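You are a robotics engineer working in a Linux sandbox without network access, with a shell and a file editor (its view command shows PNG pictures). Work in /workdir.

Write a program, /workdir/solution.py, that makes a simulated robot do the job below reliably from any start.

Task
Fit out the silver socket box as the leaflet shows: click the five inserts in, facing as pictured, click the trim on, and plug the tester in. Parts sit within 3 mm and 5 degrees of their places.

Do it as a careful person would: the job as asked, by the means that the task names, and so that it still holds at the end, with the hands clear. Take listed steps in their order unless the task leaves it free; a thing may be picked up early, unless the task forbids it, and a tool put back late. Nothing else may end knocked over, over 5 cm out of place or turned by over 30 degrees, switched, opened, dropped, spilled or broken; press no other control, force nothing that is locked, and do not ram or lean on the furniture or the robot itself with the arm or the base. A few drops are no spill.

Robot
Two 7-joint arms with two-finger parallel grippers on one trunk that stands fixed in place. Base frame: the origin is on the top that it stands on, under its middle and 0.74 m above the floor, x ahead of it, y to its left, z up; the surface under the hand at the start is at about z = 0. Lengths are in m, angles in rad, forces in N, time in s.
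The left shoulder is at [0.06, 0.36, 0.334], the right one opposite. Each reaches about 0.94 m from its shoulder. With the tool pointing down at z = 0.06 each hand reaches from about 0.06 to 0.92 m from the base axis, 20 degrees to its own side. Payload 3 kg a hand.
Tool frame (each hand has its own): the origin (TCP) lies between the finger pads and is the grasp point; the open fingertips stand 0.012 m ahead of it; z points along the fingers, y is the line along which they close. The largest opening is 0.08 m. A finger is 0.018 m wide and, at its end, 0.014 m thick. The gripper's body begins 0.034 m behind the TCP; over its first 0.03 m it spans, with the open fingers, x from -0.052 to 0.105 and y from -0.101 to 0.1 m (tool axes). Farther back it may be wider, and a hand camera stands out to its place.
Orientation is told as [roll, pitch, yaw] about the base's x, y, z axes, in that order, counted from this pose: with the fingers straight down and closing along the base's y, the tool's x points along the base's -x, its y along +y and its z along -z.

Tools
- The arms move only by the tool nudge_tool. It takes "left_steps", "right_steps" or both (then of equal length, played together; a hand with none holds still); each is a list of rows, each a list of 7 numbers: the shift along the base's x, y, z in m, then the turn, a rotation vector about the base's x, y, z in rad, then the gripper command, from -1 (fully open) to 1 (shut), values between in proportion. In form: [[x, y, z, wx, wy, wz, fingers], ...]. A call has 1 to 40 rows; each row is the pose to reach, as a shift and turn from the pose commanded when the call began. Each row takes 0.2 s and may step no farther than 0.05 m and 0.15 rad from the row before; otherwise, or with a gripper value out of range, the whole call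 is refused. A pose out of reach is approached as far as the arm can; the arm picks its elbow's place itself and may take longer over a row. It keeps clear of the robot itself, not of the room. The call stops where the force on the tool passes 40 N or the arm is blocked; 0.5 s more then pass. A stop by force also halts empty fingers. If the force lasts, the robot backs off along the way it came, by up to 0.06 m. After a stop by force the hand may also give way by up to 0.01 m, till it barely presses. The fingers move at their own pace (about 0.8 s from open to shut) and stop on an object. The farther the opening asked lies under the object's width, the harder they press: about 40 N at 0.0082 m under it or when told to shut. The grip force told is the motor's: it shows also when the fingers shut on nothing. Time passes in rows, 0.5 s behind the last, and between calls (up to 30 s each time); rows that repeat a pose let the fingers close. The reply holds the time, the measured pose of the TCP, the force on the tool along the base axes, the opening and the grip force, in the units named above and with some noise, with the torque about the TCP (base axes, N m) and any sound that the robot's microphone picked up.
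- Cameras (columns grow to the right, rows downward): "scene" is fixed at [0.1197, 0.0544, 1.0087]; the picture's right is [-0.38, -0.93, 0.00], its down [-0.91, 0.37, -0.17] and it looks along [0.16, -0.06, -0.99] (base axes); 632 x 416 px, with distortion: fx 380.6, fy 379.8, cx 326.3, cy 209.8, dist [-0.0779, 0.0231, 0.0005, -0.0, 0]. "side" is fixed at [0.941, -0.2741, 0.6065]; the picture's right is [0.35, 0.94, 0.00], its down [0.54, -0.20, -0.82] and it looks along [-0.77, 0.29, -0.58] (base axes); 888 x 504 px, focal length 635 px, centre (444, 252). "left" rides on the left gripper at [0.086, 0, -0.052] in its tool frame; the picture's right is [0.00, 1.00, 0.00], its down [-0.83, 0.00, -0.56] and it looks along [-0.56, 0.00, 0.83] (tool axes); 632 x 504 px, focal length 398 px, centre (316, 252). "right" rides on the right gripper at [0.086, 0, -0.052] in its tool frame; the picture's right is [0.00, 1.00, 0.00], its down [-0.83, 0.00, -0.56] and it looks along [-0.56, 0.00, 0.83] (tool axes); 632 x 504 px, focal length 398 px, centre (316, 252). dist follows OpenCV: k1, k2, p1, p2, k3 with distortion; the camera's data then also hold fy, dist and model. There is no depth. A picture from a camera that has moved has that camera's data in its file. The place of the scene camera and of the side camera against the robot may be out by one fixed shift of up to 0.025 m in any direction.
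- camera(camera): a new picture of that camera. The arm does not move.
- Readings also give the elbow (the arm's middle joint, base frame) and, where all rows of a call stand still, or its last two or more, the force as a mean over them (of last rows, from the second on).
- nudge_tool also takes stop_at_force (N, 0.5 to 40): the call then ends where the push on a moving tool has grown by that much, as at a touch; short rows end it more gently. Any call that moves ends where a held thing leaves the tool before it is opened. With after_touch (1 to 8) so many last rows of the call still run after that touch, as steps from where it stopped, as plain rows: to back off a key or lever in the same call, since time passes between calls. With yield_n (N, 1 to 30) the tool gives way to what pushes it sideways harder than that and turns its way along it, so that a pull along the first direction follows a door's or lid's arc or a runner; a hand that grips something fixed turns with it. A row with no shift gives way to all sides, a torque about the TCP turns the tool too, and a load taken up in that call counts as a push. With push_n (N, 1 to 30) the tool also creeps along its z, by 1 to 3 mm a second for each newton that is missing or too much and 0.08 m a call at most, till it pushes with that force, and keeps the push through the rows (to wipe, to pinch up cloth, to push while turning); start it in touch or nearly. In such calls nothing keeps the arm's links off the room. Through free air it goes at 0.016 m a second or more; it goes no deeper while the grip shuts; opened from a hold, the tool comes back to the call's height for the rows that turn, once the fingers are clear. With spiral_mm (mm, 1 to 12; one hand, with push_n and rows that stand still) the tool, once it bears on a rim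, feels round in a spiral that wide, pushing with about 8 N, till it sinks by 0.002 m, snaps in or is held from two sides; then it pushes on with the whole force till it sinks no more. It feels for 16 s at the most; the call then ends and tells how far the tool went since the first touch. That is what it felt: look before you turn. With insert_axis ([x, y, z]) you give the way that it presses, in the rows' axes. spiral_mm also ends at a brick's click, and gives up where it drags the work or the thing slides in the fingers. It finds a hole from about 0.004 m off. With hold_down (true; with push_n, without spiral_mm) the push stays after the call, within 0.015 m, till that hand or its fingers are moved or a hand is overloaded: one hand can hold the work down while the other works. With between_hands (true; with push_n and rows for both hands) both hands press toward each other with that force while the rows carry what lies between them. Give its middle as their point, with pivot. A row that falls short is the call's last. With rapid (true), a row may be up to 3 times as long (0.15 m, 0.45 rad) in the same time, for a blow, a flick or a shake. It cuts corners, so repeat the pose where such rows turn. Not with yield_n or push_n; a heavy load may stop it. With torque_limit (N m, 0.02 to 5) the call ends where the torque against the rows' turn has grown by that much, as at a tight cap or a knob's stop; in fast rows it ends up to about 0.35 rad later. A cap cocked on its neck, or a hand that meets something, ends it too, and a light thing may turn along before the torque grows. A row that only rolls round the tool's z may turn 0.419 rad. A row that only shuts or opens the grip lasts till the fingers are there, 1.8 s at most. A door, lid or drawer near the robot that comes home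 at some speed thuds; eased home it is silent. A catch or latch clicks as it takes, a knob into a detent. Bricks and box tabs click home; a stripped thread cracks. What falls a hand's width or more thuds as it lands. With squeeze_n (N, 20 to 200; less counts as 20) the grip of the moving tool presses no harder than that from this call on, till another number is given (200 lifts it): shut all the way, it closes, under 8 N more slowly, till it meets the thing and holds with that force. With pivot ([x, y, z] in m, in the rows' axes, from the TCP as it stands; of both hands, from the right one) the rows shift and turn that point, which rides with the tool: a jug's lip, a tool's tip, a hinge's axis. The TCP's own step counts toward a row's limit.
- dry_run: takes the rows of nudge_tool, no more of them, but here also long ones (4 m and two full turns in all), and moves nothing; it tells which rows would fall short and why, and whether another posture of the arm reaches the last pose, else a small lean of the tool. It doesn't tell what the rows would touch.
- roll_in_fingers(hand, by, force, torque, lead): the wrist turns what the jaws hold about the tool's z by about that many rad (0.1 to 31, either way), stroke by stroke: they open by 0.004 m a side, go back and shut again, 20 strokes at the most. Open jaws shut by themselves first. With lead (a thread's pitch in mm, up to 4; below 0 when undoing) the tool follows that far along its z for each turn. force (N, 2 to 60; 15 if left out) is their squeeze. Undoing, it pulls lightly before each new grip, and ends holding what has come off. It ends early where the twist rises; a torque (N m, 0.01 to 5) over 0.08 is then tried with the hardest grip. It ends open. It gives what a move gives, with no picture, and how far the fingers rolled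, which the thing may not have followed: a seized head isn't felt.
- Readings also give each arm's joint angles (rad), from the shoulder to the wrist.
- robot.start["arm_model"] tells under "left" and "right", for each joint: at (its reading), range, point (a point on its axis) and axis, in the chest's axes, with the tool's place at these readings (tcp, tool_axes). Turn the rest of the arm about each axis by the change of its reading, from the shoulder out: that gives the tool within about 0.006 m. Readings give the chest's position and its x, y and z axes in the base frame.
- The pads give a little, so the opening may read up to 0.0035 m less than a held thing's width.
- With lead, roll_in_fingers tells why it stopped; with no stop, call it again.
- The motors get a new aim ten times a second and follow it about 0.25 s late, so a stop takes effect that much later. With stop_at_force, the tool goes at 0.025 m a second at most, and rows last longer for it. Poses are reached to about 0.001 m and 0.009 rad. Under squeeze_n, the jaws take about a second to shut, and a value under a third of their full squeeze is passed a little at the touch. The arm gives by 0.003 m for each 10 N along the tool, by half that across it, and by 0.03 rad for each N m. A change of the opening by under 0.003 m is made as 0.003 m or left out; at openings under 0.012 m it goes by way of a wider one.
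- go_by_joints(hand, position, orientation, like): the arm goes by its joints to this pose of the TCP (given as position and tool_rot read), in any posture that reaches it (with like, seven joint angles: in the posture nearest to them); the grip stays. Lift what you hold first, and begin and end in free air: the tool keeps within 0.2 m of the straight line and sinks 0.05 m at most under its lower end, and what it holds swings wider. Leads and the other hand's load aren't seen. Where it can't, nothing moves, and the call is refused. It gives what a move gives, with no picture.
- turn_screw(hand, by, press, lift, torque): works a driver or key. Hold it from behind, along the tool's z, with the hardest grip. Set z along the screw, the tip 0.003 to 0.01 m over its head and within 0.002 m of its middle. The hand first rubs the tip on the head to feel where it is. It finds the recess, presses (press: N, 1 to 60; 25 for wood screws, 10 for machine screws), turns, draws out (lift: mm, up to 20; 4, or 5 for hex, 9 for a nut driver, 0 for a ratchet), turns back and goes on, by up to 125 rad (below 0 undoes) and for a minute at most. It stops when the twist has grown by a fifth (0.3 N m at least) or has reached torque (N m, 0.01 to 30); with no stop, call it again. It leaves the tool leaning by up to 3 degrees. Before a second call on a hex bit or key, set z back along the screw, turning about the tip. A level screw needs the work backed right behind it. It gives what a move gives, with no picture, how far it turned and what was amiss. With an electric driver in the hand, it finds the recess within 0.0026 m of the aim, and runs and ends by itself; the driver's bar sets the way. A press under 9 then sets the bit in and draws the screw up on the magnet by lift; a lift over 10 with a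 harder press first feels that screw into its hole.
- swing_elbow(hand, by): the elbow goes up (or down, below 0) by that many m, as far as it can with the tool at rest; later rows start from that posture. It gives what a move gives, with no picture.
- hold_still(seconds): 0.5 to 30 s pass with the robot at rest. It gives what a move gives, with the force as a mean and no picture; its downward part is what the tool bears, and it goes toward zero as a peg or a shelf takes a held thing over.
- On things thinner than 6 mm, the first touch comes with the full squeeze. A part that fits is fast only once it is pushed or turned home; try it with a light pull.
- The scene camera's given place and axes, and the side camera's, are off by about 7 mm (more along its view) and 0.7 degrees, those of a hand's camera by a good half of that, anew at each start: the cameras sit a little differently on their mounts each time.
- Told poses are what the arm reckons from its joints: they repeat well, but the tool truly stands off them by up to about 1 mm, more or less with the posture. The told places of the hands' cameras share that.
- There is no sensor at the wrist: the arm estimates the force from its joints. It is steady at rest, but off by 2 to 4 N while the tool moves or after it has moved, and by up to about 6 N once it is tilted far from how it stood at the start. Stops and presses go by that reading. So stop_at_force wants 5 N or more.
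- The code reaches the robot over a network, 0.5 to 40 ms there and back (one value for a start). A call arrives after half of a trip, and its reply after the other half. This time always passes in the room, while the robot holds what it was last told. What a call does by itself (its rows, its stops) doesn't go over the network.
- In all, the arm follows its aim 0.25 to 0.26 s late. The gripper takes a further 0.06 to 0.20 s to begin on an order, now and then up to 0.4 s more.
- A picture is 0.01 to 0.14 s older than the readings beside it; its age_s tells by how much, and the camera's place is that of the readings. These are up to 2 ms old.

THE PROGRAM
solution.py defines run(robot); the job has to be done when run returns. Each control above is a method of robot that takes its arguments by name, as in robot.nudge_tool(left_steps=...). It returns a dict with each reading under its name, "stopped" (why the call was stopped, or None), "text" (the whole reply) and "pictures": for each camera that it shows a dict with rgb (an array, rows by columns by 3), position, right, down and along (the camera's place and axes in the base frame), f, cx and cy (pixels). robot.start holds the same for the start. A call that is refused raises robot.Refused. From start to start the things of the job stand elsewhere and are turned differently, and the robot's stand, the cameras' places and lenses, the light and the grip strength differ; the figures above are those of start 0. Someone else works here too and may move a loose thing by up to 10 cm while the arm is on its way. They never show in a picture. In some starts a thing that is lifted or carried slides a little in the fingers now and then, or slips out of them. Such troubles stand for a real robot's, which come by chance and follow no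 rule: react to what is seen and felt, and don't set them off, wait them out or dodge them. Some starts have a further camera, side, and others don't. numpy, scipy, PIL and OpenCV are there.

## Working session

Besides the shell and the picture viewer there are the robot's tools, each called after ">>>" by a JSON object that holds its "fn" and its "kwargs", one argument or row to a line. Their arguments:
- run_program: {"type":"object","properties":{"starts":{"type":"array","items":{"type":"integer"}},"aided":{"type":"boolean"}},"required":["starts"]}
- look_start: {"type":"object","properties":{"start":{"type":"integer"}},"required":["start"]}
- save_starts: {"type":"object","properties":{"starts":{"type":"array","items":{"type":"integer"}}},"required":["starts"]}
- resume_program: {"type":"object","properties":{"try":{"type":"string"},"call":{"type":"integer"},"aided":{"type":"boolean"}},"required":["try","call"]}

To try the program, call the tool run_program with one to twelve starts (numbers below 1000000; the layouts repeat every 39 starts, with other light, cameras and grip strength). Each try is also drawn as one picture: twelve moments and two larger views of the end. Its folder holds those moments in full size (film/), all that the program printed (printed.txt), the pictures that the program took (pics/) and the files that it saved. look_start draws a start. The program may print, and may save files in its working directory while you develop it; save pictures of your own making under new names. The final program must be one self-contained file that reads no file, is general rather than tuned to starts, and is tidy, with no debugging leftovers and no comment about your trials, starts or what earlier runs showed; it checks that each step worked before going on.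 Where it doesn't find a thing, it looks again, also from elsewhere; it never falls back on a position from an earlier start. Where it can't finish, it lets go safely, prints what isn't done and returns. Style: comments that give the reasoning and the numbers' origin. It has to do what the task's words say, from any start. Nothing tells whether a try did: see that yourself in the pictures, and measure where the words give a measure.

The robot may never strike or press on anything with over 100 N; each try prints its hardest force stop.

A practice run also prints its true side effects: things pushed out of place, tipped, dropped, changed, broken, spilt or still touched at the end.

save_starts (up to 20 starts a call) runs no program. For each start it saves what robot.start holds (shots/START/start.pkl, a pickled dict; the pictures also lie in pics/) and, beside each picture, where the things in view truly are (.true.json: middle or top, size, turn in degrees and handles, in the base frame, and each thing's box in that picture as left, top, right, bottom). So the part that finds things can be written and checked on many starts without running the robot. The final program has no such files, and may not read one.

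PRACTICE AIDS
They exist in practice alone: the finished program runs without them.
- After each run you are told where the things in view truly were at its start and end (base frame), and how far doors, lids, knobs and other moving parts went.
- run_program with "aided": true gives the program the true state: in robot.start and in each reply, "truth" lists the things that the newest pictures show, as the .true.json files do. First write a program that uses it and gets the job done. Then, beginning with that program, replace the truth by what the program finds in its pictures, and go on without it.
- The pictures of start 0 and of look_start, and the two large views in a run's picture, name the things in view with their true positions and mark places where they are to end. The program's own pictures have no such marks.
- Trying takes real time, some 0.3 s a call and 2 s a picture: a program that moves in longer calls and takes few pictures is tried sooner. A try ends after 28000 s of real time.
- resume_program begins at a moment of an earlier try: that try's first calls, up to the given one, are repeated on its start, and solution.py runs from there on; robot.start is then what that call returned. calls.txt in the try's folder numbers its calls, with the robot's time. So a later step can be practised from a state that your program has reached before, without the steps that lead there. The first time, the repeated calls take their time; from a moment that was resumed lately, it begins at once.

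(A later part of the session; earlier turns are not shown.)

```bash
cd /workdir/dev; cat parts/c_vision.py
```

```text
# ------------------------------------------------------------------------------------- sight

Fit = namedtuple("Fit", "score pose")
NOTHING = Fit(0.0, None)
# How far a fit may leave its first guess: shifts, then turns.
LEVEL = np.array([0.02, 0.02, 0.4 * MM, 0.2 * DEG, 0.2 * DEG, 0.5])
RESTING = np.array([0.02, 0.02, 0.05 * MM, 0.05 * DEG, 0.05 * DEG, 0.5])
LOOSE = np.array([0.02, 0.02, 0.01, 0.2, 0.2, 0.5])
FIXED = np.array([MM, MM, 0.5 * MM, 0.002, 0.002, 0.004])
GUIDED = np.array([0.2 * MM, 0.2 * MM, 5 * MM, 0.0002, 0.0002, 0.002])
SLIDING = np.array([5 * MM, MM, 5 * MM, 0.001, 0.0005, 0.001])    # these two along the tool's axes
SWINGING = np.array([5 * MM, MM, 5 * MM, 0.001, 0.2, 0.001])


def ramp(value, zero, one):
    return np.clip((value - zero) / (one - zero), 0, 1)


def best_of(fits):
    return max(fits, key=lambda fit: fit.score, default=NOTHING)


def told_pose(picture):
    axes = np.array([picture["right"], picture["down"], picture["along"]]).T
    return pose_at(picture["position"], turn(turn_vector(axes)))


class Camera:
    """A hand camera: its told pose on the tool, its error on its mount, its colour for the bench."""

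    def __init__(self, on_tool):
        self.on_tool, self.mount, self.grey = on_tool, np.eye(4), None


class View:
    """One picture of a hand camera, with its colours given as shares of the bench's."""

    def __init__(self, picture, camera, gap):
        rgb = picture["rgb"].astype(np.float32)
        if camera.grey is None:
            camera.grey = np.median(rgb.reshape(-1, 3), axis=0)
        self.camera, self.rgb, self.f = camera, rgb / camera.grey, picture["f"]
        # The told centre counts from the corner of the first pixel, an array from its middle.
        self.centre = np.array([picture["cx"], picture["cy"]]) - 0.5
        self.size = np.array(rgb.shape[1::-1])
        self.gap = gap
        self.place(told_pose(picture))
        self.likeness = self._likeness(cv2.GaussianBlur(self.rgb, (0, 0), 1))

    def place(self, told):
        """Set where the picture was taken, and with that the tool and the fingers that it shows."""
        self.told, self.tool = told, told @ inverse(self.camera.on_tool)
        self.fingers = [(self.tool @ pose_at(sign * self.gap / 2 * Y, np.diag([sign, sign, 1])),
                         np.multiply(low, MM), np.multiply(high, MM)) for sign in (1, -1)
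                        for low, high in (((-10.5, -1, -8), (10.5, 16, 13.5)),
                                          ((-12, 5, -45), (12, 27, -6)))]

    @staticmethod
    def _likeness(rgb):
        """For each colour, how well each pixel agrees with it (0 to 1)."""
        hue, saturation, value = cv2.split(cv2.cvtColor(rgb, cv2.COLOR_RGB2HSV))
        maps = {name: ramp(np.abs((hue - middle + 180) % 360 - 180), 1.5 * width, width)
                * ramp(saturation, full - 0.18, full) * ramp(saturation * value, 0.06, 0.14)
                for name, (middle, width, full) in HUES.items()}
        maps["wood"] *= ramp(saturation, 0.68, 0.55)
        maps["light"] = ramp(value, 0.9, 1.25) * ramp(saturation, 0.4, 0.25)
        maps["dark"] = ramp(value, 0.85, 0.6) * ramp(saturation * value, 0.3, 0.18)
        maps["any"] = np.ones_like(value)
        return np.array([maps[name] for name in COLOURS], np.float32)

    @property
    def pose(self):
        return self.told @ self.camera.mount

    @property
    def eye(self):
        return self.pose[:3, 3]

    def project(self, points):
        local = (points - self.eye) @ self.pose[:3, :3]
        return self.centre + self.f * local[..., :2] / np.maximum(local[..., 2:], MM)

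    def shows(self, points, cuboids=()):
        pixels = self.project(points)
        inside = ((pixels > 4) & (pixels < self.size - 5)).all(-1)
        return inside & ~Solids([*self.fingers, *cuboids]).hide(points, self.eye)

    @staticmethod
    def sample(image, pixels):
        flat = np.clip(pixels, -9, 9999).astype(np.float32).reshape(len(pixels), -1, 2)
        values = cv2.remap(image, flat, None, cv2.INTER_LINEAR, borderMode=cv2.BORDER_REPLICATE)
        return values.reshape(pixels.shape[:-1] + image.shape[2:])


def edges_of(shape, pose, eye):
    """The edge samples that face the eye, in the base frame; "other" points across the edge."""
    own_eye = transform(inverse(pose), eye[None])[0]
    edges = shape.edges.copy()
    sight = unit(own_eye - edges["point"])
    first, second = (edges["face"] * sight).sum(1), (edges["other"] * sight).sum(1)
    outline = edges["kind"] == OUTLINE
    across = unit(np.cross(edges["along"], sight))
    outward = edges["other"] + outline[:, None] * edges["face"]
    edges["other"] = across * np.sign((across * outward).sum(1, keepdims=True))
    edges["point"] += edges["radius"][:, None] * edges["other"]
    edges = edges[np.where(outline, first * second < 0, first > 0.15)]
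    edges = edges[~Solids(shape.placed(np.eye(4), -1.3 * MM)).hide(edges["point"], own_eye)]
    edges["point"] = transform(pose, edges["point"])
    for key in ("along", "other"):
        edges[key] = edges[key] @ pose[:3, :3].T
    return edges


def patches_of(shape, pose, eye):
    """The colour samples that face the eye, and the share of area that each stands for."""
    own_eye = transform(inverse(pose), eye[None])[0]
    weight = (shape.patches["face"] * unit(own_eye - shape.patches["point"])).sum(1)
    keep = weight > 0.15
    keep[keep] = ~Solids(shape.placed(np.eye(4), -0.3 * MM)).hide(shape.patches["point"][keep],
                                                                  own_eye)
    patches = shape.patches[keep]
    patches["point"] = transform(pose, patches["point"])
    return patches, weight[keep]


Match = namedtuple("Match", "edges gradient miss trust")


def match(view, shape, pose, others, reach):
    """Look across each expected edge, up to reach pixels, for the edge in the picture.

    Gives for each sample the pixels that it moves per metre, how many pixels away the picture's
    edge lies, and how clear that is (0 to 1)."""
    edges = edges_of(shape, pose, view.eye)
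    edges = edges[view.shows(edges["point"], others)]
    if not len(edges):
        return Match(edges, np.zeros((0, 3)), np.zeros(0), np.zeros(0))
    pixels = view.project(edges["point"])
    flow = (view.project(edges["point"][:, None] + 1e-5 * np.eye(3)) - pixels[:, None]) / 1e-5
    along = unit((edges["along"][..., None] * flow).sum(1))
    across = along[:, ::-1] * [1, -1]
    across *= np.sign(((edges["other"][..., None] * flow).sum(1) * across).sum(1, keepdims=True))
    steps = np.arange(-np.ceil(reach) - 3, np.ceil(reach) + 3.1, 0.5)
    strips = (pixels[:, None, None] + steps[:, None, None] * across[:, None, None]
              + np.arange(-1.5, 2)[:, None] * along[:, None, None])
    profile = cv2.GaussianBlur(view.sample(view.rgb, strips).mean(2), (11, 1), 1.4)
    slopes = np.gradient(profile, 0.5, axis=1)
    drop = -(slopes * MIXES[edges["colour"]][:, None]).sum(2)
    response = np.where((edges["kind"] == STROKE)[:, None], np.gradient(drop, 0.5, axis=1),
                        np.where((edges["colour"] == ANY)[:, None],
                                 np.sqrt((slopes ** 2).mean(2)), drop))
    before, here, after = response[:, 4:-6], response[:, 5:-5], response[:, 6:-4]
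    steps = steps[5:-5]
    peaks = np.where((here >= before) & (here > after), np.maximum(here, 0), 0)
    pick = np.arange(len(edges)), (peaks * np.exp(-1.5 * (steps / reach) ** 2)).argmax(1)
    bend = np.minimum(before[pick] - 2 * here[pick] + after[pick], -1e-9)
    miss = steps[pick[1]] + np.clip(0.25 * (before[pick] - after[pick]) / bend, -0.5, 0.5)
    # The cameras' grain makes slopes of up to about 0.01 a pixel.
    return Match(edges, (flow * across[:, None]).sum(2), miss, ramp(peaks[pick], 0.01, 0.035))


def equations(found, centre, reach):
    """Weighted rows that tie a small shift, and turn about the centre, to the edges' misses."""
    weight = np.sqrt(found.trust) / (1 + (found.miss / (0.5 * reach)) ** 2)
    rows = np.c_[found.gradient, np.cross(found.edges["point"] - centre, found.gradient)]
    return rows * weight[:, None], found.miss * weight


def reaches(view, pose, doubt):
    """Ever shorter search widths, in pixels, for a pose that may be out by doubt."""
    first = doubt * view.f / np.linalg.norm(pose[:3, 3] - view.eye)
    return np.r_[np.geomspace(max(first, 3), 2, 5), 2]


def refine(views, shape, guess, others=(), slack=LEVEL, axes=np.eye(3), doubt=3 * MM):
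    """Gauss-Newton fit of the pose to the edges; slack is given along the axes."""
    pose, prior = guess, np.kron(np.eye(2), axes.T) / slack[:, None]
    for widths in zip(*[reaches(view, guess, doubt) for view in views]):
        parts = [equations(match(view, shape, pose, others, reach), pose[:3, 3], reach)
                 for view, reach in zip(views, widths)]
        rows, wanted = map(np.concatenate, zip((prior, prior @ offset(pose, guess)), *parts))
        pose = stepped(pose, np.linalg.solve(rows.T @ rows, rows.T @ wanted))
    return Fit(agreement(views, shape, pose, others), pose)


def colour_agreement(views, shape, pose, others):
    """How well the colours agree (0 to 1), and the largest share of the thing that a view shows."""
    total = count = share = 0.0
    for view in views:
        patches, weight = patches_of(shape, pose, view.eye)
        shown = weight * view.shows(patches["point"], others)
        columns, rows = np.clip(view.project(patches["point"]).round(), 0, view.size - 1).T
        total += shown @ view.likeness[patches["colour"], rows.astype(int), columns.astype(int)]
        count += shown.sum()
        share = max(share, shown.sum() / max(weight.sum(), 1e-9))
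    return total / max(count, 1e-9), share


def agreement(views, shape, pose, others=(), error=0.6 * MM):
    """How well outline, details and colours agree with the pictures (0 to 1)."""
    hits, detail = [], []
    for view in views:
        # Shape and pose are allowed the error, and the picture's edges about a pixel.
        tolerance = np.hypot(0.9, error * view.f / np.linalg.norm(pose[:3, 3] - view.eye))
        found = match(view, shape, pose, others, 2 * tolerance)
        hits.append(found.trust * np.exp(-0.5 * (found.miss / tolerance) ** 2))
        detail.append(found.edges["detail"])
    hits, detail = np.concatenate(hits), np.concatenate(detail)
    colours, share = colour_agreement(views, shape, pose, others)
    weight = 1.0 + detail
    return hits @ weight / (weight.sum() + 2) * np.sqrt(colours) * ramp(share, 0.1, 0.4)


def turns_with(ups, step, span=360):
    """Axes for a thing that has one of the ups on top, for every heading."""
    tips = [Rotation.align_vectors([Z], [up])[0].as_matrix() for up in ups]
    return [turn(yaw * DEG * Z) @ tip for tip in tips for yaw in np.arange(0, span, step)]


def search(view, shape, turns, place, radius, cell, others=(), floor=0.0):
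    """Slide the shape, in each of the turns, over a plan view about the place; best first."""
    poses = [shape.resting(place, axes, floor) for axes in turns]
    level = transform(poses[0], shape.corners())[:, 2].max()
    if view.eye[2] < level + 0.04:
        return []       # from so low there is no plan view
    slide = int(radius / cell)
    spread = int((np.linalg.norm(shape.corners(), axis=1).max() + 0.035) / cell)
    span = np.arange(-slide - spread, slide + spread + 1) * cell
    points = grid(place[0] + span, place[1] + span, [level])
    pixels = view.project(points).reshape(len(span), len(span), 2)
    shown = view.shows(points, others).reshape(len(span), len(span))
    plan = view.sample(cv2.GaussianBlur(view.rgb, (0, 0), 0.8), pixels)
    # Sixteen maps a colour for its edges by direction, and one for the colour itself. What is
    # hidden speaks neither for nor against a pose.
    maps = np.zeros((len(COLOURS), 17) + shown.shape, np.float32)
    for colour in {*shape.edges["colour"], *shape.patches["colour"]}:
        slopes = np.array(np.gradient(plan @ MIXES[colour]))
        steepness = np.hypot(*slopes) + 1e-6
        for k in range(16):
            drop = -(np.cos(k * np.pi / 8) * slopes[0] + np.sin(k * np.pi / 8) * slopes[1])
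            drop = np.abs(drop) if colour == ANY else drop
            maps[colour, k] = cv2.blur(ramp(drop, 0.02, 0.07) * (drop / steepness) ** 4, (2, 2))
        maps[colour, 16] = view.sample(view.likeness[colour], pixels)
    maps[..., ~shown] = 0.3
    windows = np.lib.stride_tricks.sliding_window_view(maps, (2 * slide + 1,) * 2, axis=(2, 3))
    eye = view.eye

    def on_plan(points):
        return eye[:2] + (points - eye)[:, :2] * (level - eye[2]) / (points - eye)[:, 2:]

    def cells(points):
        found = np.round((on_plan(points) - place[:2]) / cell).astype(int)
        return tuple(np.clip(found + spread, 0, 2 * spread).T)

    fits = []
    for pose in poses:
        edges, (patches, weight) = edges_of(shape, pose, eye), patches_of(shape, pose, eye)
        if not len(edges) or not len(patches):
            continue
        at = on_plan(edges["point"])
        across = (on_plan(edges["point"] + 1e-4 * edges["along"]) - at)[:, ::-1] * [1, -1]
        outward = on_plan(edges["point"] + 1e-4 * edges["other"]) - at
        across *= np.sign((across * outward).sum(1, keepdims=True))
        way = np.round(np.arctan2(across[:, 1], across[:, 0]) * 8 / np.pi).astype(int) % 16
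        total = windows[(edges["colour"], way, *cells(edges["point"]))].mean(0)
        total = total + np.tensordot((weight / weight.sum()).astype(np.float32),
                                     windows[(patches["colour"], 16, *cells(patches["point"]))], 1)
        best = np.array(np.unravel_index(total.argmax(), total.shape))
        fits.append(Fit(total.max() / 2, shifted(pose, np.r_[(best - slide) * cell, 0])))
    return sorted(fits, key=lambda fit: -fit.score)


def distinct(fits, count):
    kept = []
    for fit in fits:
        if not any(near(fit.pose, other.pose, 0.01, 22 * DEG) for other in kept):
            kept.append(fit)
            if len(kept) == count:
                break
    return kept


def spots(view, colour, others, least, level):
    """Places on the bench where a part-sized area has more of the colour than its surroundings."""
    xs, ys = np.arange(-0.08, 0.75, 4 * MM), np.arange(-0.72, 0.72, 4 * MM)
    points = grid(xs, ys, [level]).reshape(len(xs), len(ys), 3)
    pixels = view.project(points)
    plan = view.sample(view.likeness[COLOURS.index(colour)], pixels)
    if colour == "light":
        # Under a lamp the bench is as light as a white part is elsewhere, but over a wider area.
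        light = view.sample(cv2.blur(view.rgb, (3, 3)), pixels).min(2) + 0.01
        bench = np.maximum(cv2.morphologyEx(light, cv2.MORPH_OPEN, np.ones((19, 19))), 0.6)
        plan = ramp(light / bench, 1.15, 1.6)
    plan[plan > 0] *= view.shows(points[plan > 0], others)
    plan = cv2.blur(plan, (9, 9)) - 0.6 * cv2.blur(plan, (25, 25))
    places = []
    while plan.max() > least and len(places) < 3:
        i, j = np.unravel_index(plan.argmax(), plan.shape)
        places.append(points[i, j])
        plan[max(i - 10, 0):i + 11, max(j - 10, 0):j + 11] = 0
    return places


def best_twin(views, shape, fit, others, slack):
    """Try the poses that look nearly the same: quarter turns or, for long things, a bar's width along."""
    upright = np.eye(3)[np.abs(fit.pose[2, :3]).argmax()]
    axis = upright if shape is SHAPES["tester"] else Z
    changes = [pose_at(axes=turn(k * DEG * axis)) for k in (90, 180, 270)]
    if shape in (SHAPES["trim"], SHAPES["box"]):
        changes = [pose_at(x * MM * X) for x in (-6, 6)]
    fits = [fit] + [refine(views, shape, fit.pose @ change, others, slack) for change in changes]

    def merit(fit):
        # No picture speaks against pins that would be hidden or would stick in another thing.
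        shown = sum(len(match(view, shape, fit.pose, others, 2).edges) for view in views)
        buried = np.mean(Solids(others).distance(transform(fit.pose, shape.corners())) < -4 * MM)
        return (fit.score + 0.02 * (fit is fits[0]) - buried - 0.3) * shown

    return max(fits, key=merit)


def find_resting(view, shape, place, others, ups, floor=0.0):
    fits = search(view, shape, turns_with(ups, 10), place, 0.03, 1.5 * MM, others, floor)
    fit = best_of(refine([view], shape, f.pose, others) for f in distinct(fits, 3))
    return best_twin([view], shape, fit, others, LEVEL) if fit.score > 0.3 else fit


def find_tumbled(view, shape, place, others, floor=0.0):
    """For a thing that leans on something: any of 60 evenly spread own directions may be up."""
    heights, angles = np.linspace(-1, 1, 60), np.arange(60) * np.pi * (3 - np.sqrt(5))
    ups = np.c_[np.sqrt(1 - heights ** 2)[:, None] * np.c_[np.cos(angles), np.sin(angles)], heights]
    turns = turns_with([*shape.ups, *ups], 15)
    fits = search(view, shape, turns, place, 0.027, 1.8 * MM, others, floor)
    fits = [refine([view], shape, f.pose, others, LOOSE, doubt=5 * MM) for f in distinct(fits, 16)]
    if not fits:
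        return NOTHING
    fit = refine([view], shape, best_of(fits).pose, others, LOOSE)
    return best_twin([view], shape, fit, others, LOOSE)


def find_long(views, shape, turns, others=(), floor=0.0):
    """Search the whole work area for the box or the trim."""
    return best_of(best_twin([view], shape, refine([view], shape, fit.pose, others, doubt=6 * MM),
                             others, LEVEL) for view in views
                   for fit in search(view, shape, turns, (0.33, 0), 0.33, 3 * MM, others, floor)[:3])


def find_leaflet(views):
    """The pose of the middle of the leaflet's foot, by where its print shows as dark blots."""
    blots = []
    for view in views:
        grey = np.log(view.rgb.mean(2) + 0.05)
        paper = cv2.morphologyEx(cv2.blur(grey, (3, 3)), cv2.MORPH_CLOSE, np.ones((35, 35)))
        ink = ramp(paper - grey, 0.25, 0.6).astype(np.float32)
        blots.append(cv2.GaussianBlur(ink, (0, 0), 5) - cv2.GaussianBlur(ink, (0, 0), 16))

    def best(trials):
        points = INK @ (turn(trials[:, 2:] * Z) @ FACING).swapaxes(1, 2)
        points = (points + trials[:, None] * [1, 1, 0]).swapaxes(0, 1)
        total = count = 0
        for view, blot in zip(views, blots):
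            shown = np.array([view.shows(row) for row in points])
            total = total + (view.sample(blot, view.project(points)) * shown).sum(0)
            count = count + shown.sum(0)
        score = total / (count + 10)
        return score.max(), trials[score.argmax()]

    _, trial = best(grid(np.arange(0.38, 0.68, 0.01), np.arange(-0.4, 0.44, 0.01),
                         np.arange(-20, 21, 4) * DEG))
    for step in (3 * MM, MM):
        score, trial = best(trial + grid(*[np.arange(-4, 5)] * 3) * [step, step, 4 * step])
    return Fit(score, pose_at([*trial[:2], 0], turn(trial[2] * Z) @ FACING))


def find_about(view, shape, guess, others=(), slack=LEVEL):
    """Fit a thing whose turn is known, and its place to within 2 cm."""
    floor = transform(guess, shape.corners())[:, 2].min()
    fits = search(view, shape, [guess[:3, :3]], guess[:3, 3], 0.02, 1.5 * MM, others, floor)
    return refine([view], shape, fits[0].pose if fits else guess, others, slack)


def refit(view, shape, pose, others):
    """Fit a thing anew where it was; it is taken to lie level unless it clearly leans."""
    fit = best_twin([view], shape, refine([view], shape, pose, others, LOOSE), others, LOOSE)
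    up = fit.pose[:3, :3] @ np.round(fit.pose[2, :3])
    if abs(up[2] - 1) > 1 - np.cos(3 * DEG):
        return fit
    level = pose_at(fit.pose[:3, 3], turn(np.cross(up, Z)) @ fit.pose[:3, :3])
    flat = refine([view], shape, level, others, np.r_[LOOSE[:3], LEVEL[3:]])
    # Distance shows worst. If a known floor is near, the thing is slid onto it along the sight.
    sight = flat.pose[:3, 3] - view.eye
    for floor in (0, REST_TOP) if shape is SHAPES["trim"] else (0,):
        height = transform(flat.pose, shape.corners())[:, 2].min() - floor
        if (-5 * MM if floor else -0.02) < height < 5 * MM and unit(sight)[2] < -0.3:
            flat = refine([view], shape, shifted(flat.pose, -sight * height / sight[2]), others, RESTING)
            if height < 0:
                return flat
    return flat if flat.score > fit.score - 0.06 else fit


def find_seated(view, shape, guesses, others):
    """Fit a part in a seat, which only lets it stand proud, unless it clearly lies otherwise.

    Joints and mirrorings about a seated part blur its edges, hence the larger error allowed."""
    def best(fits):
        return best_of(Fit(agreement([view], shape, pose, others, 1.2 * MM), pose) for _, pose in fits)

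    guided = best(refine([view], shape, guess, others, GUIDED) for guess in guesses)
    free = best(refit(view, shape, guess, others) for guess in guesses)
    if free.score < guided.score + 0.03:
        return guided
    turned = not near(guided.pose, free.pose, 1, 45 * DEG)
    return free if turned or guided.score < min(free.score - 0.1, 0.72) else guided


def find_held(view, shape, hold, others, may_swing):
    """Fit a part between the pads, where it can slide along them and swing about their axis.

    One picture shows a swing poorly, so the part is taken to sit as it did unless a slide fits
    better, and to have swung only if that fits better still."""
    def rated(pose):
        return Fit(agreement([view], shape, pose, others, 0.25 * MM), pose)

    def fit_from(pose, slack, doubt):
        return rated(refine([view], shape, pose, others, slack, view.tool[:3, :3], doubt).pose)

    def best(swings, slack):
        slides = 5 * MM * np.arange(-1, 2)
        trials = grid(slides, slides + 3 * MM, swings) if kept.score < 0.6 else ()
        guesses = [view.tool @ pose_at((x, 0, z), turn(swing * Y)) @ inverse(hold)
                   for x, z, swing in [(0, 0, 0), *trials]]
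        fit = best_of([fit_from(kept.pose, slack, MM)]
                      + [fit_from(guess, slack, 3 * MM) for guess in guesses])
        return best_of([fit, fit_from(fit.pose, slack, MM)])

    kept = rated(view.tool @ inverse(hold))
    fits = [kept, best([0], SLIDING),
            best((-0.3, -0.1, 0.1, 0.3), SWINGING) if may_swing else NOTHING]
    return fits[np.argmax([fit.score for fit in fits] - np.array([0, 0.02, 0.07]))]


def find(name, view, others, thorough):
    """Search a picture for a loose thing lying as usual or, if thorough, in any way."""
    shape, solids, fits = SHAPES[name], Solids(others), []
    if name == "trim":
        for floor in (0, 0.025, 0.04, 0.055) if thorough else (REST_TOP,):
            fit = find_long([view], shape, turns_with([Z], 2, 180), others, floor)
            fits += [refit(view, shape, fit.pose, others)] if fit.score else []
    elif not thorough or name == "stand":
        fits = [find_resting(view, shape, place, others, shape.ups[:1])
                for place in spots(view, shape.colour, others, 0.35, 0.03)]
    else:
        for (colour, least), floor in itertools.product(
                {"dark": 0.35, shape.colour: 0.08}.items(), (0, BOX_TOP)):
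            fits += [find_tumbled(view, shape, place, others, floor)
                     for place in spots(view, colour, others, least, floor + 0.03)
                     if not floor or solids.distance(place) < 0.045]
    return best_of(fit for fit in fits if fit.score and solids.distance(
        transform(fit.pose, shape.patches["point"])).mean() > 2 * MM)


def confirm(views, shape, pose, others):
    """Fit a doubtful find to close views from two sides; it scores as in the worse of them."""
    floor = max(transform(pose, shape.corners())[:, 2].min(), 0)
    guesses = [pose] + [refit(view, shape, pose, others).pose for view in views]
    if len(shape.ups) > 1:
        guesses += [find_tumbled(view, shape, pose[:3, 3], others, floor).pose for view in views]
    fit = best_of(refine(views, shape, guess, others, LOOSE) for guess in guesses
                  if views and guess is not None)
    scores = [agreement([view], shape, fit.pose, others) for view in views
              if colour_agreement([view], shape, fit.pose, others)[1] > 0.4]
    return Fit(min(scores, default=0), fit.pose)


def calibrate(views, box):
    """Fit the box's pose and the camera's error on its mount to views from several sides.

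    The mount's error turns with the hand while the box stays, which tells the two apart."""
    camera, shape, guess = views[0].camera, SHAPES["box"], box
    # The box is screwed flat to the bench, and seems to leave it only by the arm's own errors.
    # A hand camera is out by about 4 mm and 0.4 degrees.
    prior = np.diag(1 / np.r_[0.02, 0.02, 0.05 * MM, 0.3 * DEG, 0.3 * DEG, 0.1,
                              [4 * MM] * 3, [0.4 * DEG] * 3])
    seen = [find_about(view, shape, box, slack=LOOSE).pose for view in views]
    for reach in (3, 4, 3, 2, 2):
        parts = [(prior, prior @ np.r_[offset(box, guess), offset(camera.mount, np.eye(4))])]
        for view, pose in zip(views, seen):
            found = match(view, shape, pose, (), reach)
            rows, wanted = equations(found, pose[:3, 3], reach)
            own = equations(found, view.eye, reach)[0] @ np.kron(np.eye(2), view.told[:3, :3])
            parts.append((np.c_[rows, -own], wanted + rows @ offset(box, pose)))
        rows, wanted = map(np.concatenate, zip(*parts))
        step = np.linalg.solve(rows.T @ rows, rows.T @ wanted)
        box, camera.mount = stepped(box, step[:6]), stepped(camera.mount, step[6:])
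        seen = [box] * len(views)
    return Fit(agreement(views, shape, box, error=MM), box)
```

```bash
cd /workdir/dev; cat parts/d_arm.py parts/f_body.py
```

```text
# -------------------------------------------------------------------------------------- arms

def balls(points, radius):
    points = np.reshape(points, (-1, 3))
    return np.c_[points, np.full(len(points), radius)]


# As spheres: the gripper's body (0.2 m across, from 0.034 m behind the TCP), its camera, the
# camera's strut, and the block that stands out by 0.052 m on the other side.
PALM = np.vstack([
    balls(grid([-8, 8], np.linspace(-90, 90, 11), [-48]), 15),
    balls(grid([0], np.linspace(-76, 76, 7), [-70, -92]), 30),
    balls((92, 0, -61), 22),
    balls(np.linspace((72, 0, -75), (36, 0, -95), 4), 10),
    balls(grid([-46], [-12, 0, 12], [-45, -59, -73]), 8.5)]) * MM


def finger_balls(gap):
    """Fingers are 18 mm wide, end 12 mm past the TCP 14 mm thick, and flare toward the palm."""
    one = np.vstack([balls(grid([-5.5, 0, 5.5], [3.5, 10.5], [8.5, 2, -4.5]), 4),
                     balls(grid([-5, 5], [13], [-13]), 6.5),
                     balls(grid([-5, 5], [19], [-23, -31]), 7)]) * MM
    one[:, 1] += gap / 2
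    return np.vstack([one, one * [1, -1, 1, 1]])


def hand_balls(gap):
    return np.vstack([PALM, finger_balls(gap)])


def clearance(solids, poses, spheres):
    """Least distance to the solids of spheres that ride on each of the poses."""
    return (solids.distance(transform(poses, spheres[:, :3])) - spheres[:, 3]).min(-1)


class Arm:
    """Kinematics and bulk of one arm. Methods take stacks of postures (n x 7)."""

    def __init__(self, model, chest):
        self.zero = np.array(model["at"])
        self.low, self.high = np.array(model["range"]).T
        self.points = transform(chest, np.array(model["point"]))
        self.axes = unit(np.array(model["axis"]) @ chest[:3, :3].T)
        self.tool = chest @ pose_at(model["tcp"],
                                    turn(turn_vector(np.array(model["tool_axes"]).T)))
        self.twists = np.zeros((7, 4, 4))
        self.twists[:, :3, :3] = np.cross(np.eye(3), self.axes[:, None])
        self.twists[:, :3, 3] = np.cross(self.points, self.axes)
        self.shoulder = shoulder = self.points[1]
        upper, elbow, wrist, flange = self.points[[2, 3, 4, 6]]
        # The links of this kind of arm are tubes of about 0.06 m radius; the forearm runs out
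        # into a thinner bar 0.08 m to one side of the wrist, mirrored between the two arms.
        forearm = self.axes[4] * np.sign(self.axes[4] @ (wrist - elbow))
        back, aside = -self.tool[:3, 2], -np.sign(shoulder[1]) * self.axes[5]
        parts = [
            (0, 0.065, [shoulder + s * self.axes[1] for s in (-0.065, 0, 0.065)]),
            (0, 0.065, [shoulder - 0.07 * Z]),
            (0, 0.048, [shoulder - s * Z for s in (0.13, 0.17, 0.21, 0.25)]),
            (1, 0.065, [shoulder + s * (upper - shoulder) for s in (0.3, 0.5, 0.7, 0.9)]),
            (2, 0.062, [elbow + s * self.axes[3] for s in (-0.055, 0, 0.055)]),
            (4, 0.06, [wrist - s * forearm for s in (0.32, 0.26, 0.2)]),
            (4, 0.036, [wrist - s * forearm + 0.075 * aside for s in (0.16, 0.11, 0.06)]),
            (4, 0.05, [wrist + s * aside for s in (0, 0.04, 0.08)]),
            (5, 0.048, [flange + s * back for s in (0.03, 0.07, 0.11, 0.15)])]
        self.link = np.array([link for link, _, points in parts for _ in points])
        self.spheres = np.vstack([balls(points, radius) for _, radius, points in parts])

    def frames(self, q):
        angle = (q - self.zero)[..., None, None]
        frames = (np.eye(4) + np.sin(angle) * self.twists
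                  + (1 - np.cos(angle)) * (self.twists @ self.twists))
        for j in range(1, 7):
            frames[..., j, :, :] = frames[..., j - 1, :, :] @ frames[..., j, :, :]
        return frames

    def pose(self, q):
        return self.frames(q)[..., 6, :, :] @ self.tool

    def centres(self, q):
        frames = self.frames(q)[..., self.link, :, :]
        return transform(frames, self.spheres[:, None, :3])[..., 0, :]

    def room(self, q):
        """The angle left to the nearest joint stop."""
        return np.minimum(q - self.low, self.high - q).min(-1)

    def _linearise(self, q, goals):
        frames = self.frames(q)
        tool = frames[:, 6] @ self.tool
        axes = (frames[..., :3, :3] @ self.axes[..., None])[..., 0]
        levers = tool[:, None, :3, 3] - transform(frames, self.points[:, None])[..., 0, :]
        columns = np.concatenate([np.cross(axes, levers), axes], -1)
        jacobian = columns.swapaxes(1, 2)
        error = np.c_[goals[:, :3, 3] - tool[:, :3, 3],
                      turn_vector(goals[:, :3, :3] @ tool[:, :3, :3].swapaxes(1, 2))]
        return jacobian, columns @ np.linalg.inv(jacobian @ columns + 1e-4 * np.eye(6)), error

    def solve(self, seeds, goals):
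        """Postures for the goals, eased off the joint stops, and which of them get there."""
        q = seeds.copy()
        for round_ in range(36):
            jacobian, solver, error = self._linearise(q, goals)
            ease = (np.clip(q, self.low + 0.3, self.high - 0.3) - q)[..., None] * (round_ < 30)
            step = (ease + solver @ (error[..., None] - jacobian @ ease))[..., 0]
            step /= np.maximum(1, np.abs(step).max(1, keepdims=True) / 0.4)
            q = np.clip(q + step, self.low, self.high)
        return q, np.abs(error).max(1) < MM

    def follow(self, q, paths, strict):
        """Postures along tool paths (n x k poses), and which paths can be followed.

        Like nudge_tool, it moves the joints by as little as it can. Near a singular posture they
        race all the same, which a strict test allows less than a lenient one."""
        q, postures, good = np.broadcast_to(q, (len(paths), 7)), [], np.ones(len(paths), bool)
        for goals in paths.swapaxes(0, 1):
            before = q
            for _ in range(2):
                _, solver, error = self._linearise(q, goals)
                q = q + np.clip((solver @ error[..., None])[..., 0], -0.5, 0.5)
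            good &= (np.abs(error).max(1) < 0.03) & (self.room(q) > 0)
            good &= np.abs(q - before).max(1) < (0.45 if strict else 0.75)
            postures.append(q)
        return np.stack(postures, 1), good


def looking(target, distance, yaw=0.0, slant=0.0):
    """The tool pose whose camera looks at the target, slant away from straight down."""
    axes = turn(yaw * Z) @ turn((np.arccos(CAMERA_ALONG[2]) - slant) * Y) @ DOWN
    return pose_at(target - axes @ (CAMERA_AT + distance * CAMERA_ALONG), axes)


# ------------------------------------------------------------------------------------ motion

OPEN = 0.08
UP = np.r_[Z, 0, 0, 0]      # as a row's shift and turn


class Trouble(Exception):
    """A step did not come off."""


class Body:
    """The robot's controls in terms of tool poses, and its newest readings."""

    def __init__(self, robot):
        self.robot, self.reading = robot, robot.start
        self.cameras = {
            hand: Camera(inverse(self.tool(hand)) @ told_pose(robot.start["pictures"][hand]))
            for hand in HANDS}
        self.asked_gap = {hand: OPEN for hand in HANDS}
        self.clicks = 0

    def tool(self, hand):
        axes = Rotation.from_euler("xyz", self.reading[hand + "_tool_rot"]).as_matrix()
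        return pose_at(self.reading[hand + "_position"], axes @ DOWN)

    def joints(self, hand):
        return np.array(self.reading[hand + "_joint angles"])

    def gap(self, hand):
        return self.reading[hand + "_finger_gap"]

    def force(self, hand):
        return np.array(self.reading[hand + "_wrist_force"])

    def picture(self, hand):
        picture = self.robot.camera(camera=hand)["pictures"][hand]
        return View(picture, self.cameras[hand], self.gap(hand))

    def _note(self, reply):
        self.reading = reply
        self.clicks += any(sound in str(reply.get("heard")) for sound in ("snap", "click"))
        return not reply["stopped"]

    def rows(self, hand, steps, **options):
        """Play shifts and turns from the commanded pose; whether they ran to their end."""
        fingers = float(np.clip(1 - 2 * self.asked_gap[hand] / OPEN, -1, 1))
        rows = [[*map(float, step), fingers] for step in steps]
        return self._note(self.robot.nudge_tool(**{hand + "_steps": rows}, **options))

    def move(self, hand, poses, pace=0.03, **options):
        """Go through the poses by at most pace a row; whether the last one was reached."""
        way = [self.tool(hand)]
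        for pose in poses:
            step = offset(way[-1], pose)
            count = max(np.linalg.norm(step[:3]) / pace, np.linalg.norm(step[3:]) / 0.11)
            way += list(line(way[-1], step, int(count) + 1))
        while len(way) > 1:
            # A call takes 40 rows, and its turn has to stay under a half turn to be unambiguous.
            steps = list(itertools.takewhile(lambda step: np.linalg.norm(step[3:]) < 2.9,
                                             (offset(self.tool(hand), pose) for pose in way[1:41])))
            way = way[len(steps):]
            if not (self.rows(hand, steps, **options) and near(self.tool(hand), way[0], 4 * MM, 2 * DEG)):
                return False
        return True

    def settle(self, hand, pose, points):
        """Correct the tool until points that ride on it are over their places for the pose.

        A move ends up to 1 mm and 0.009 rad off. The joints stick and then jump, so each
        correction takes only half of what is left."""
        for _ in range(6):
            miss = transform(pose, points) - transform(self.tool(hand), points)
            if self.reading["stopped"] or np.abs(miss[:, :2]).max() < 0.35 * MM:
                break
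            self.rows(hand, [offset(self.tool(hand), pose) * [0.5, 0.5, 0, 0.5, 0.5, 0.5]])

    def lower(self, hand, height, force, pace=1.2 * MM):
        """Go straight down until the height or the force is reached."""
        tool = self.tool(hand)
        return self.move(hand, [shifted(tool, (height - tool[2, 3]) * Z)], pace, stop_at_force=force)

    def wiggle(self, hand, shift):
        """Circle a part that hangs on its seat's rim while bearing down, so that it slips in.

        The arm's spring presses with 13 N at most and lets it sink by only 4 mm. The robot's own
        spiral would run on down a deep seat and strike the fingertips on the box."""
        share = np.linspace(0.05, 1, 20)
        radius, angle = 1.6 * MM * np.sin(np.pi * share), 6 * np.pi * share
        shifts = np.c_[radius * np.cos(angle), radius * np.sin(angle), -4 * MM * np.sqrt(share)]
        self.rows(hand, np.c_[shifts + shift, np.zeros((20, 3))])

    def withdraw(self, hand, distance):
        """Draw the tool back along its fingers; a jolt just before may stop the first tries."""
        pose = backed(self.tool(hand), distance)
        return any(self.move(hand, [pose], 0.01, stop_at_force=15) for _ in range(4))

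    def set_gap(self, hand, gap):
        if abs(gap - self.asked_gap[hand]) > MM:
            self.asked_gap[hand] = gap
            # The fingers may start up to 0.6 s late: the repeated rows wait for them.
            self.rows(hand, np.zeros((3, 6)))

    def go(self, hand, tool, posture):
        try:
            return self._note(self.robot.go_by_joints(
                hand=hand, position=tool[:3, 3].tolist(), like=posture.tolist(),
                orientation=Rotation.from_matrix(tool[:3, :3] @ DOWN).as_euler("xyz").tolist()))
        except self.robot.Refused:
            return False
```

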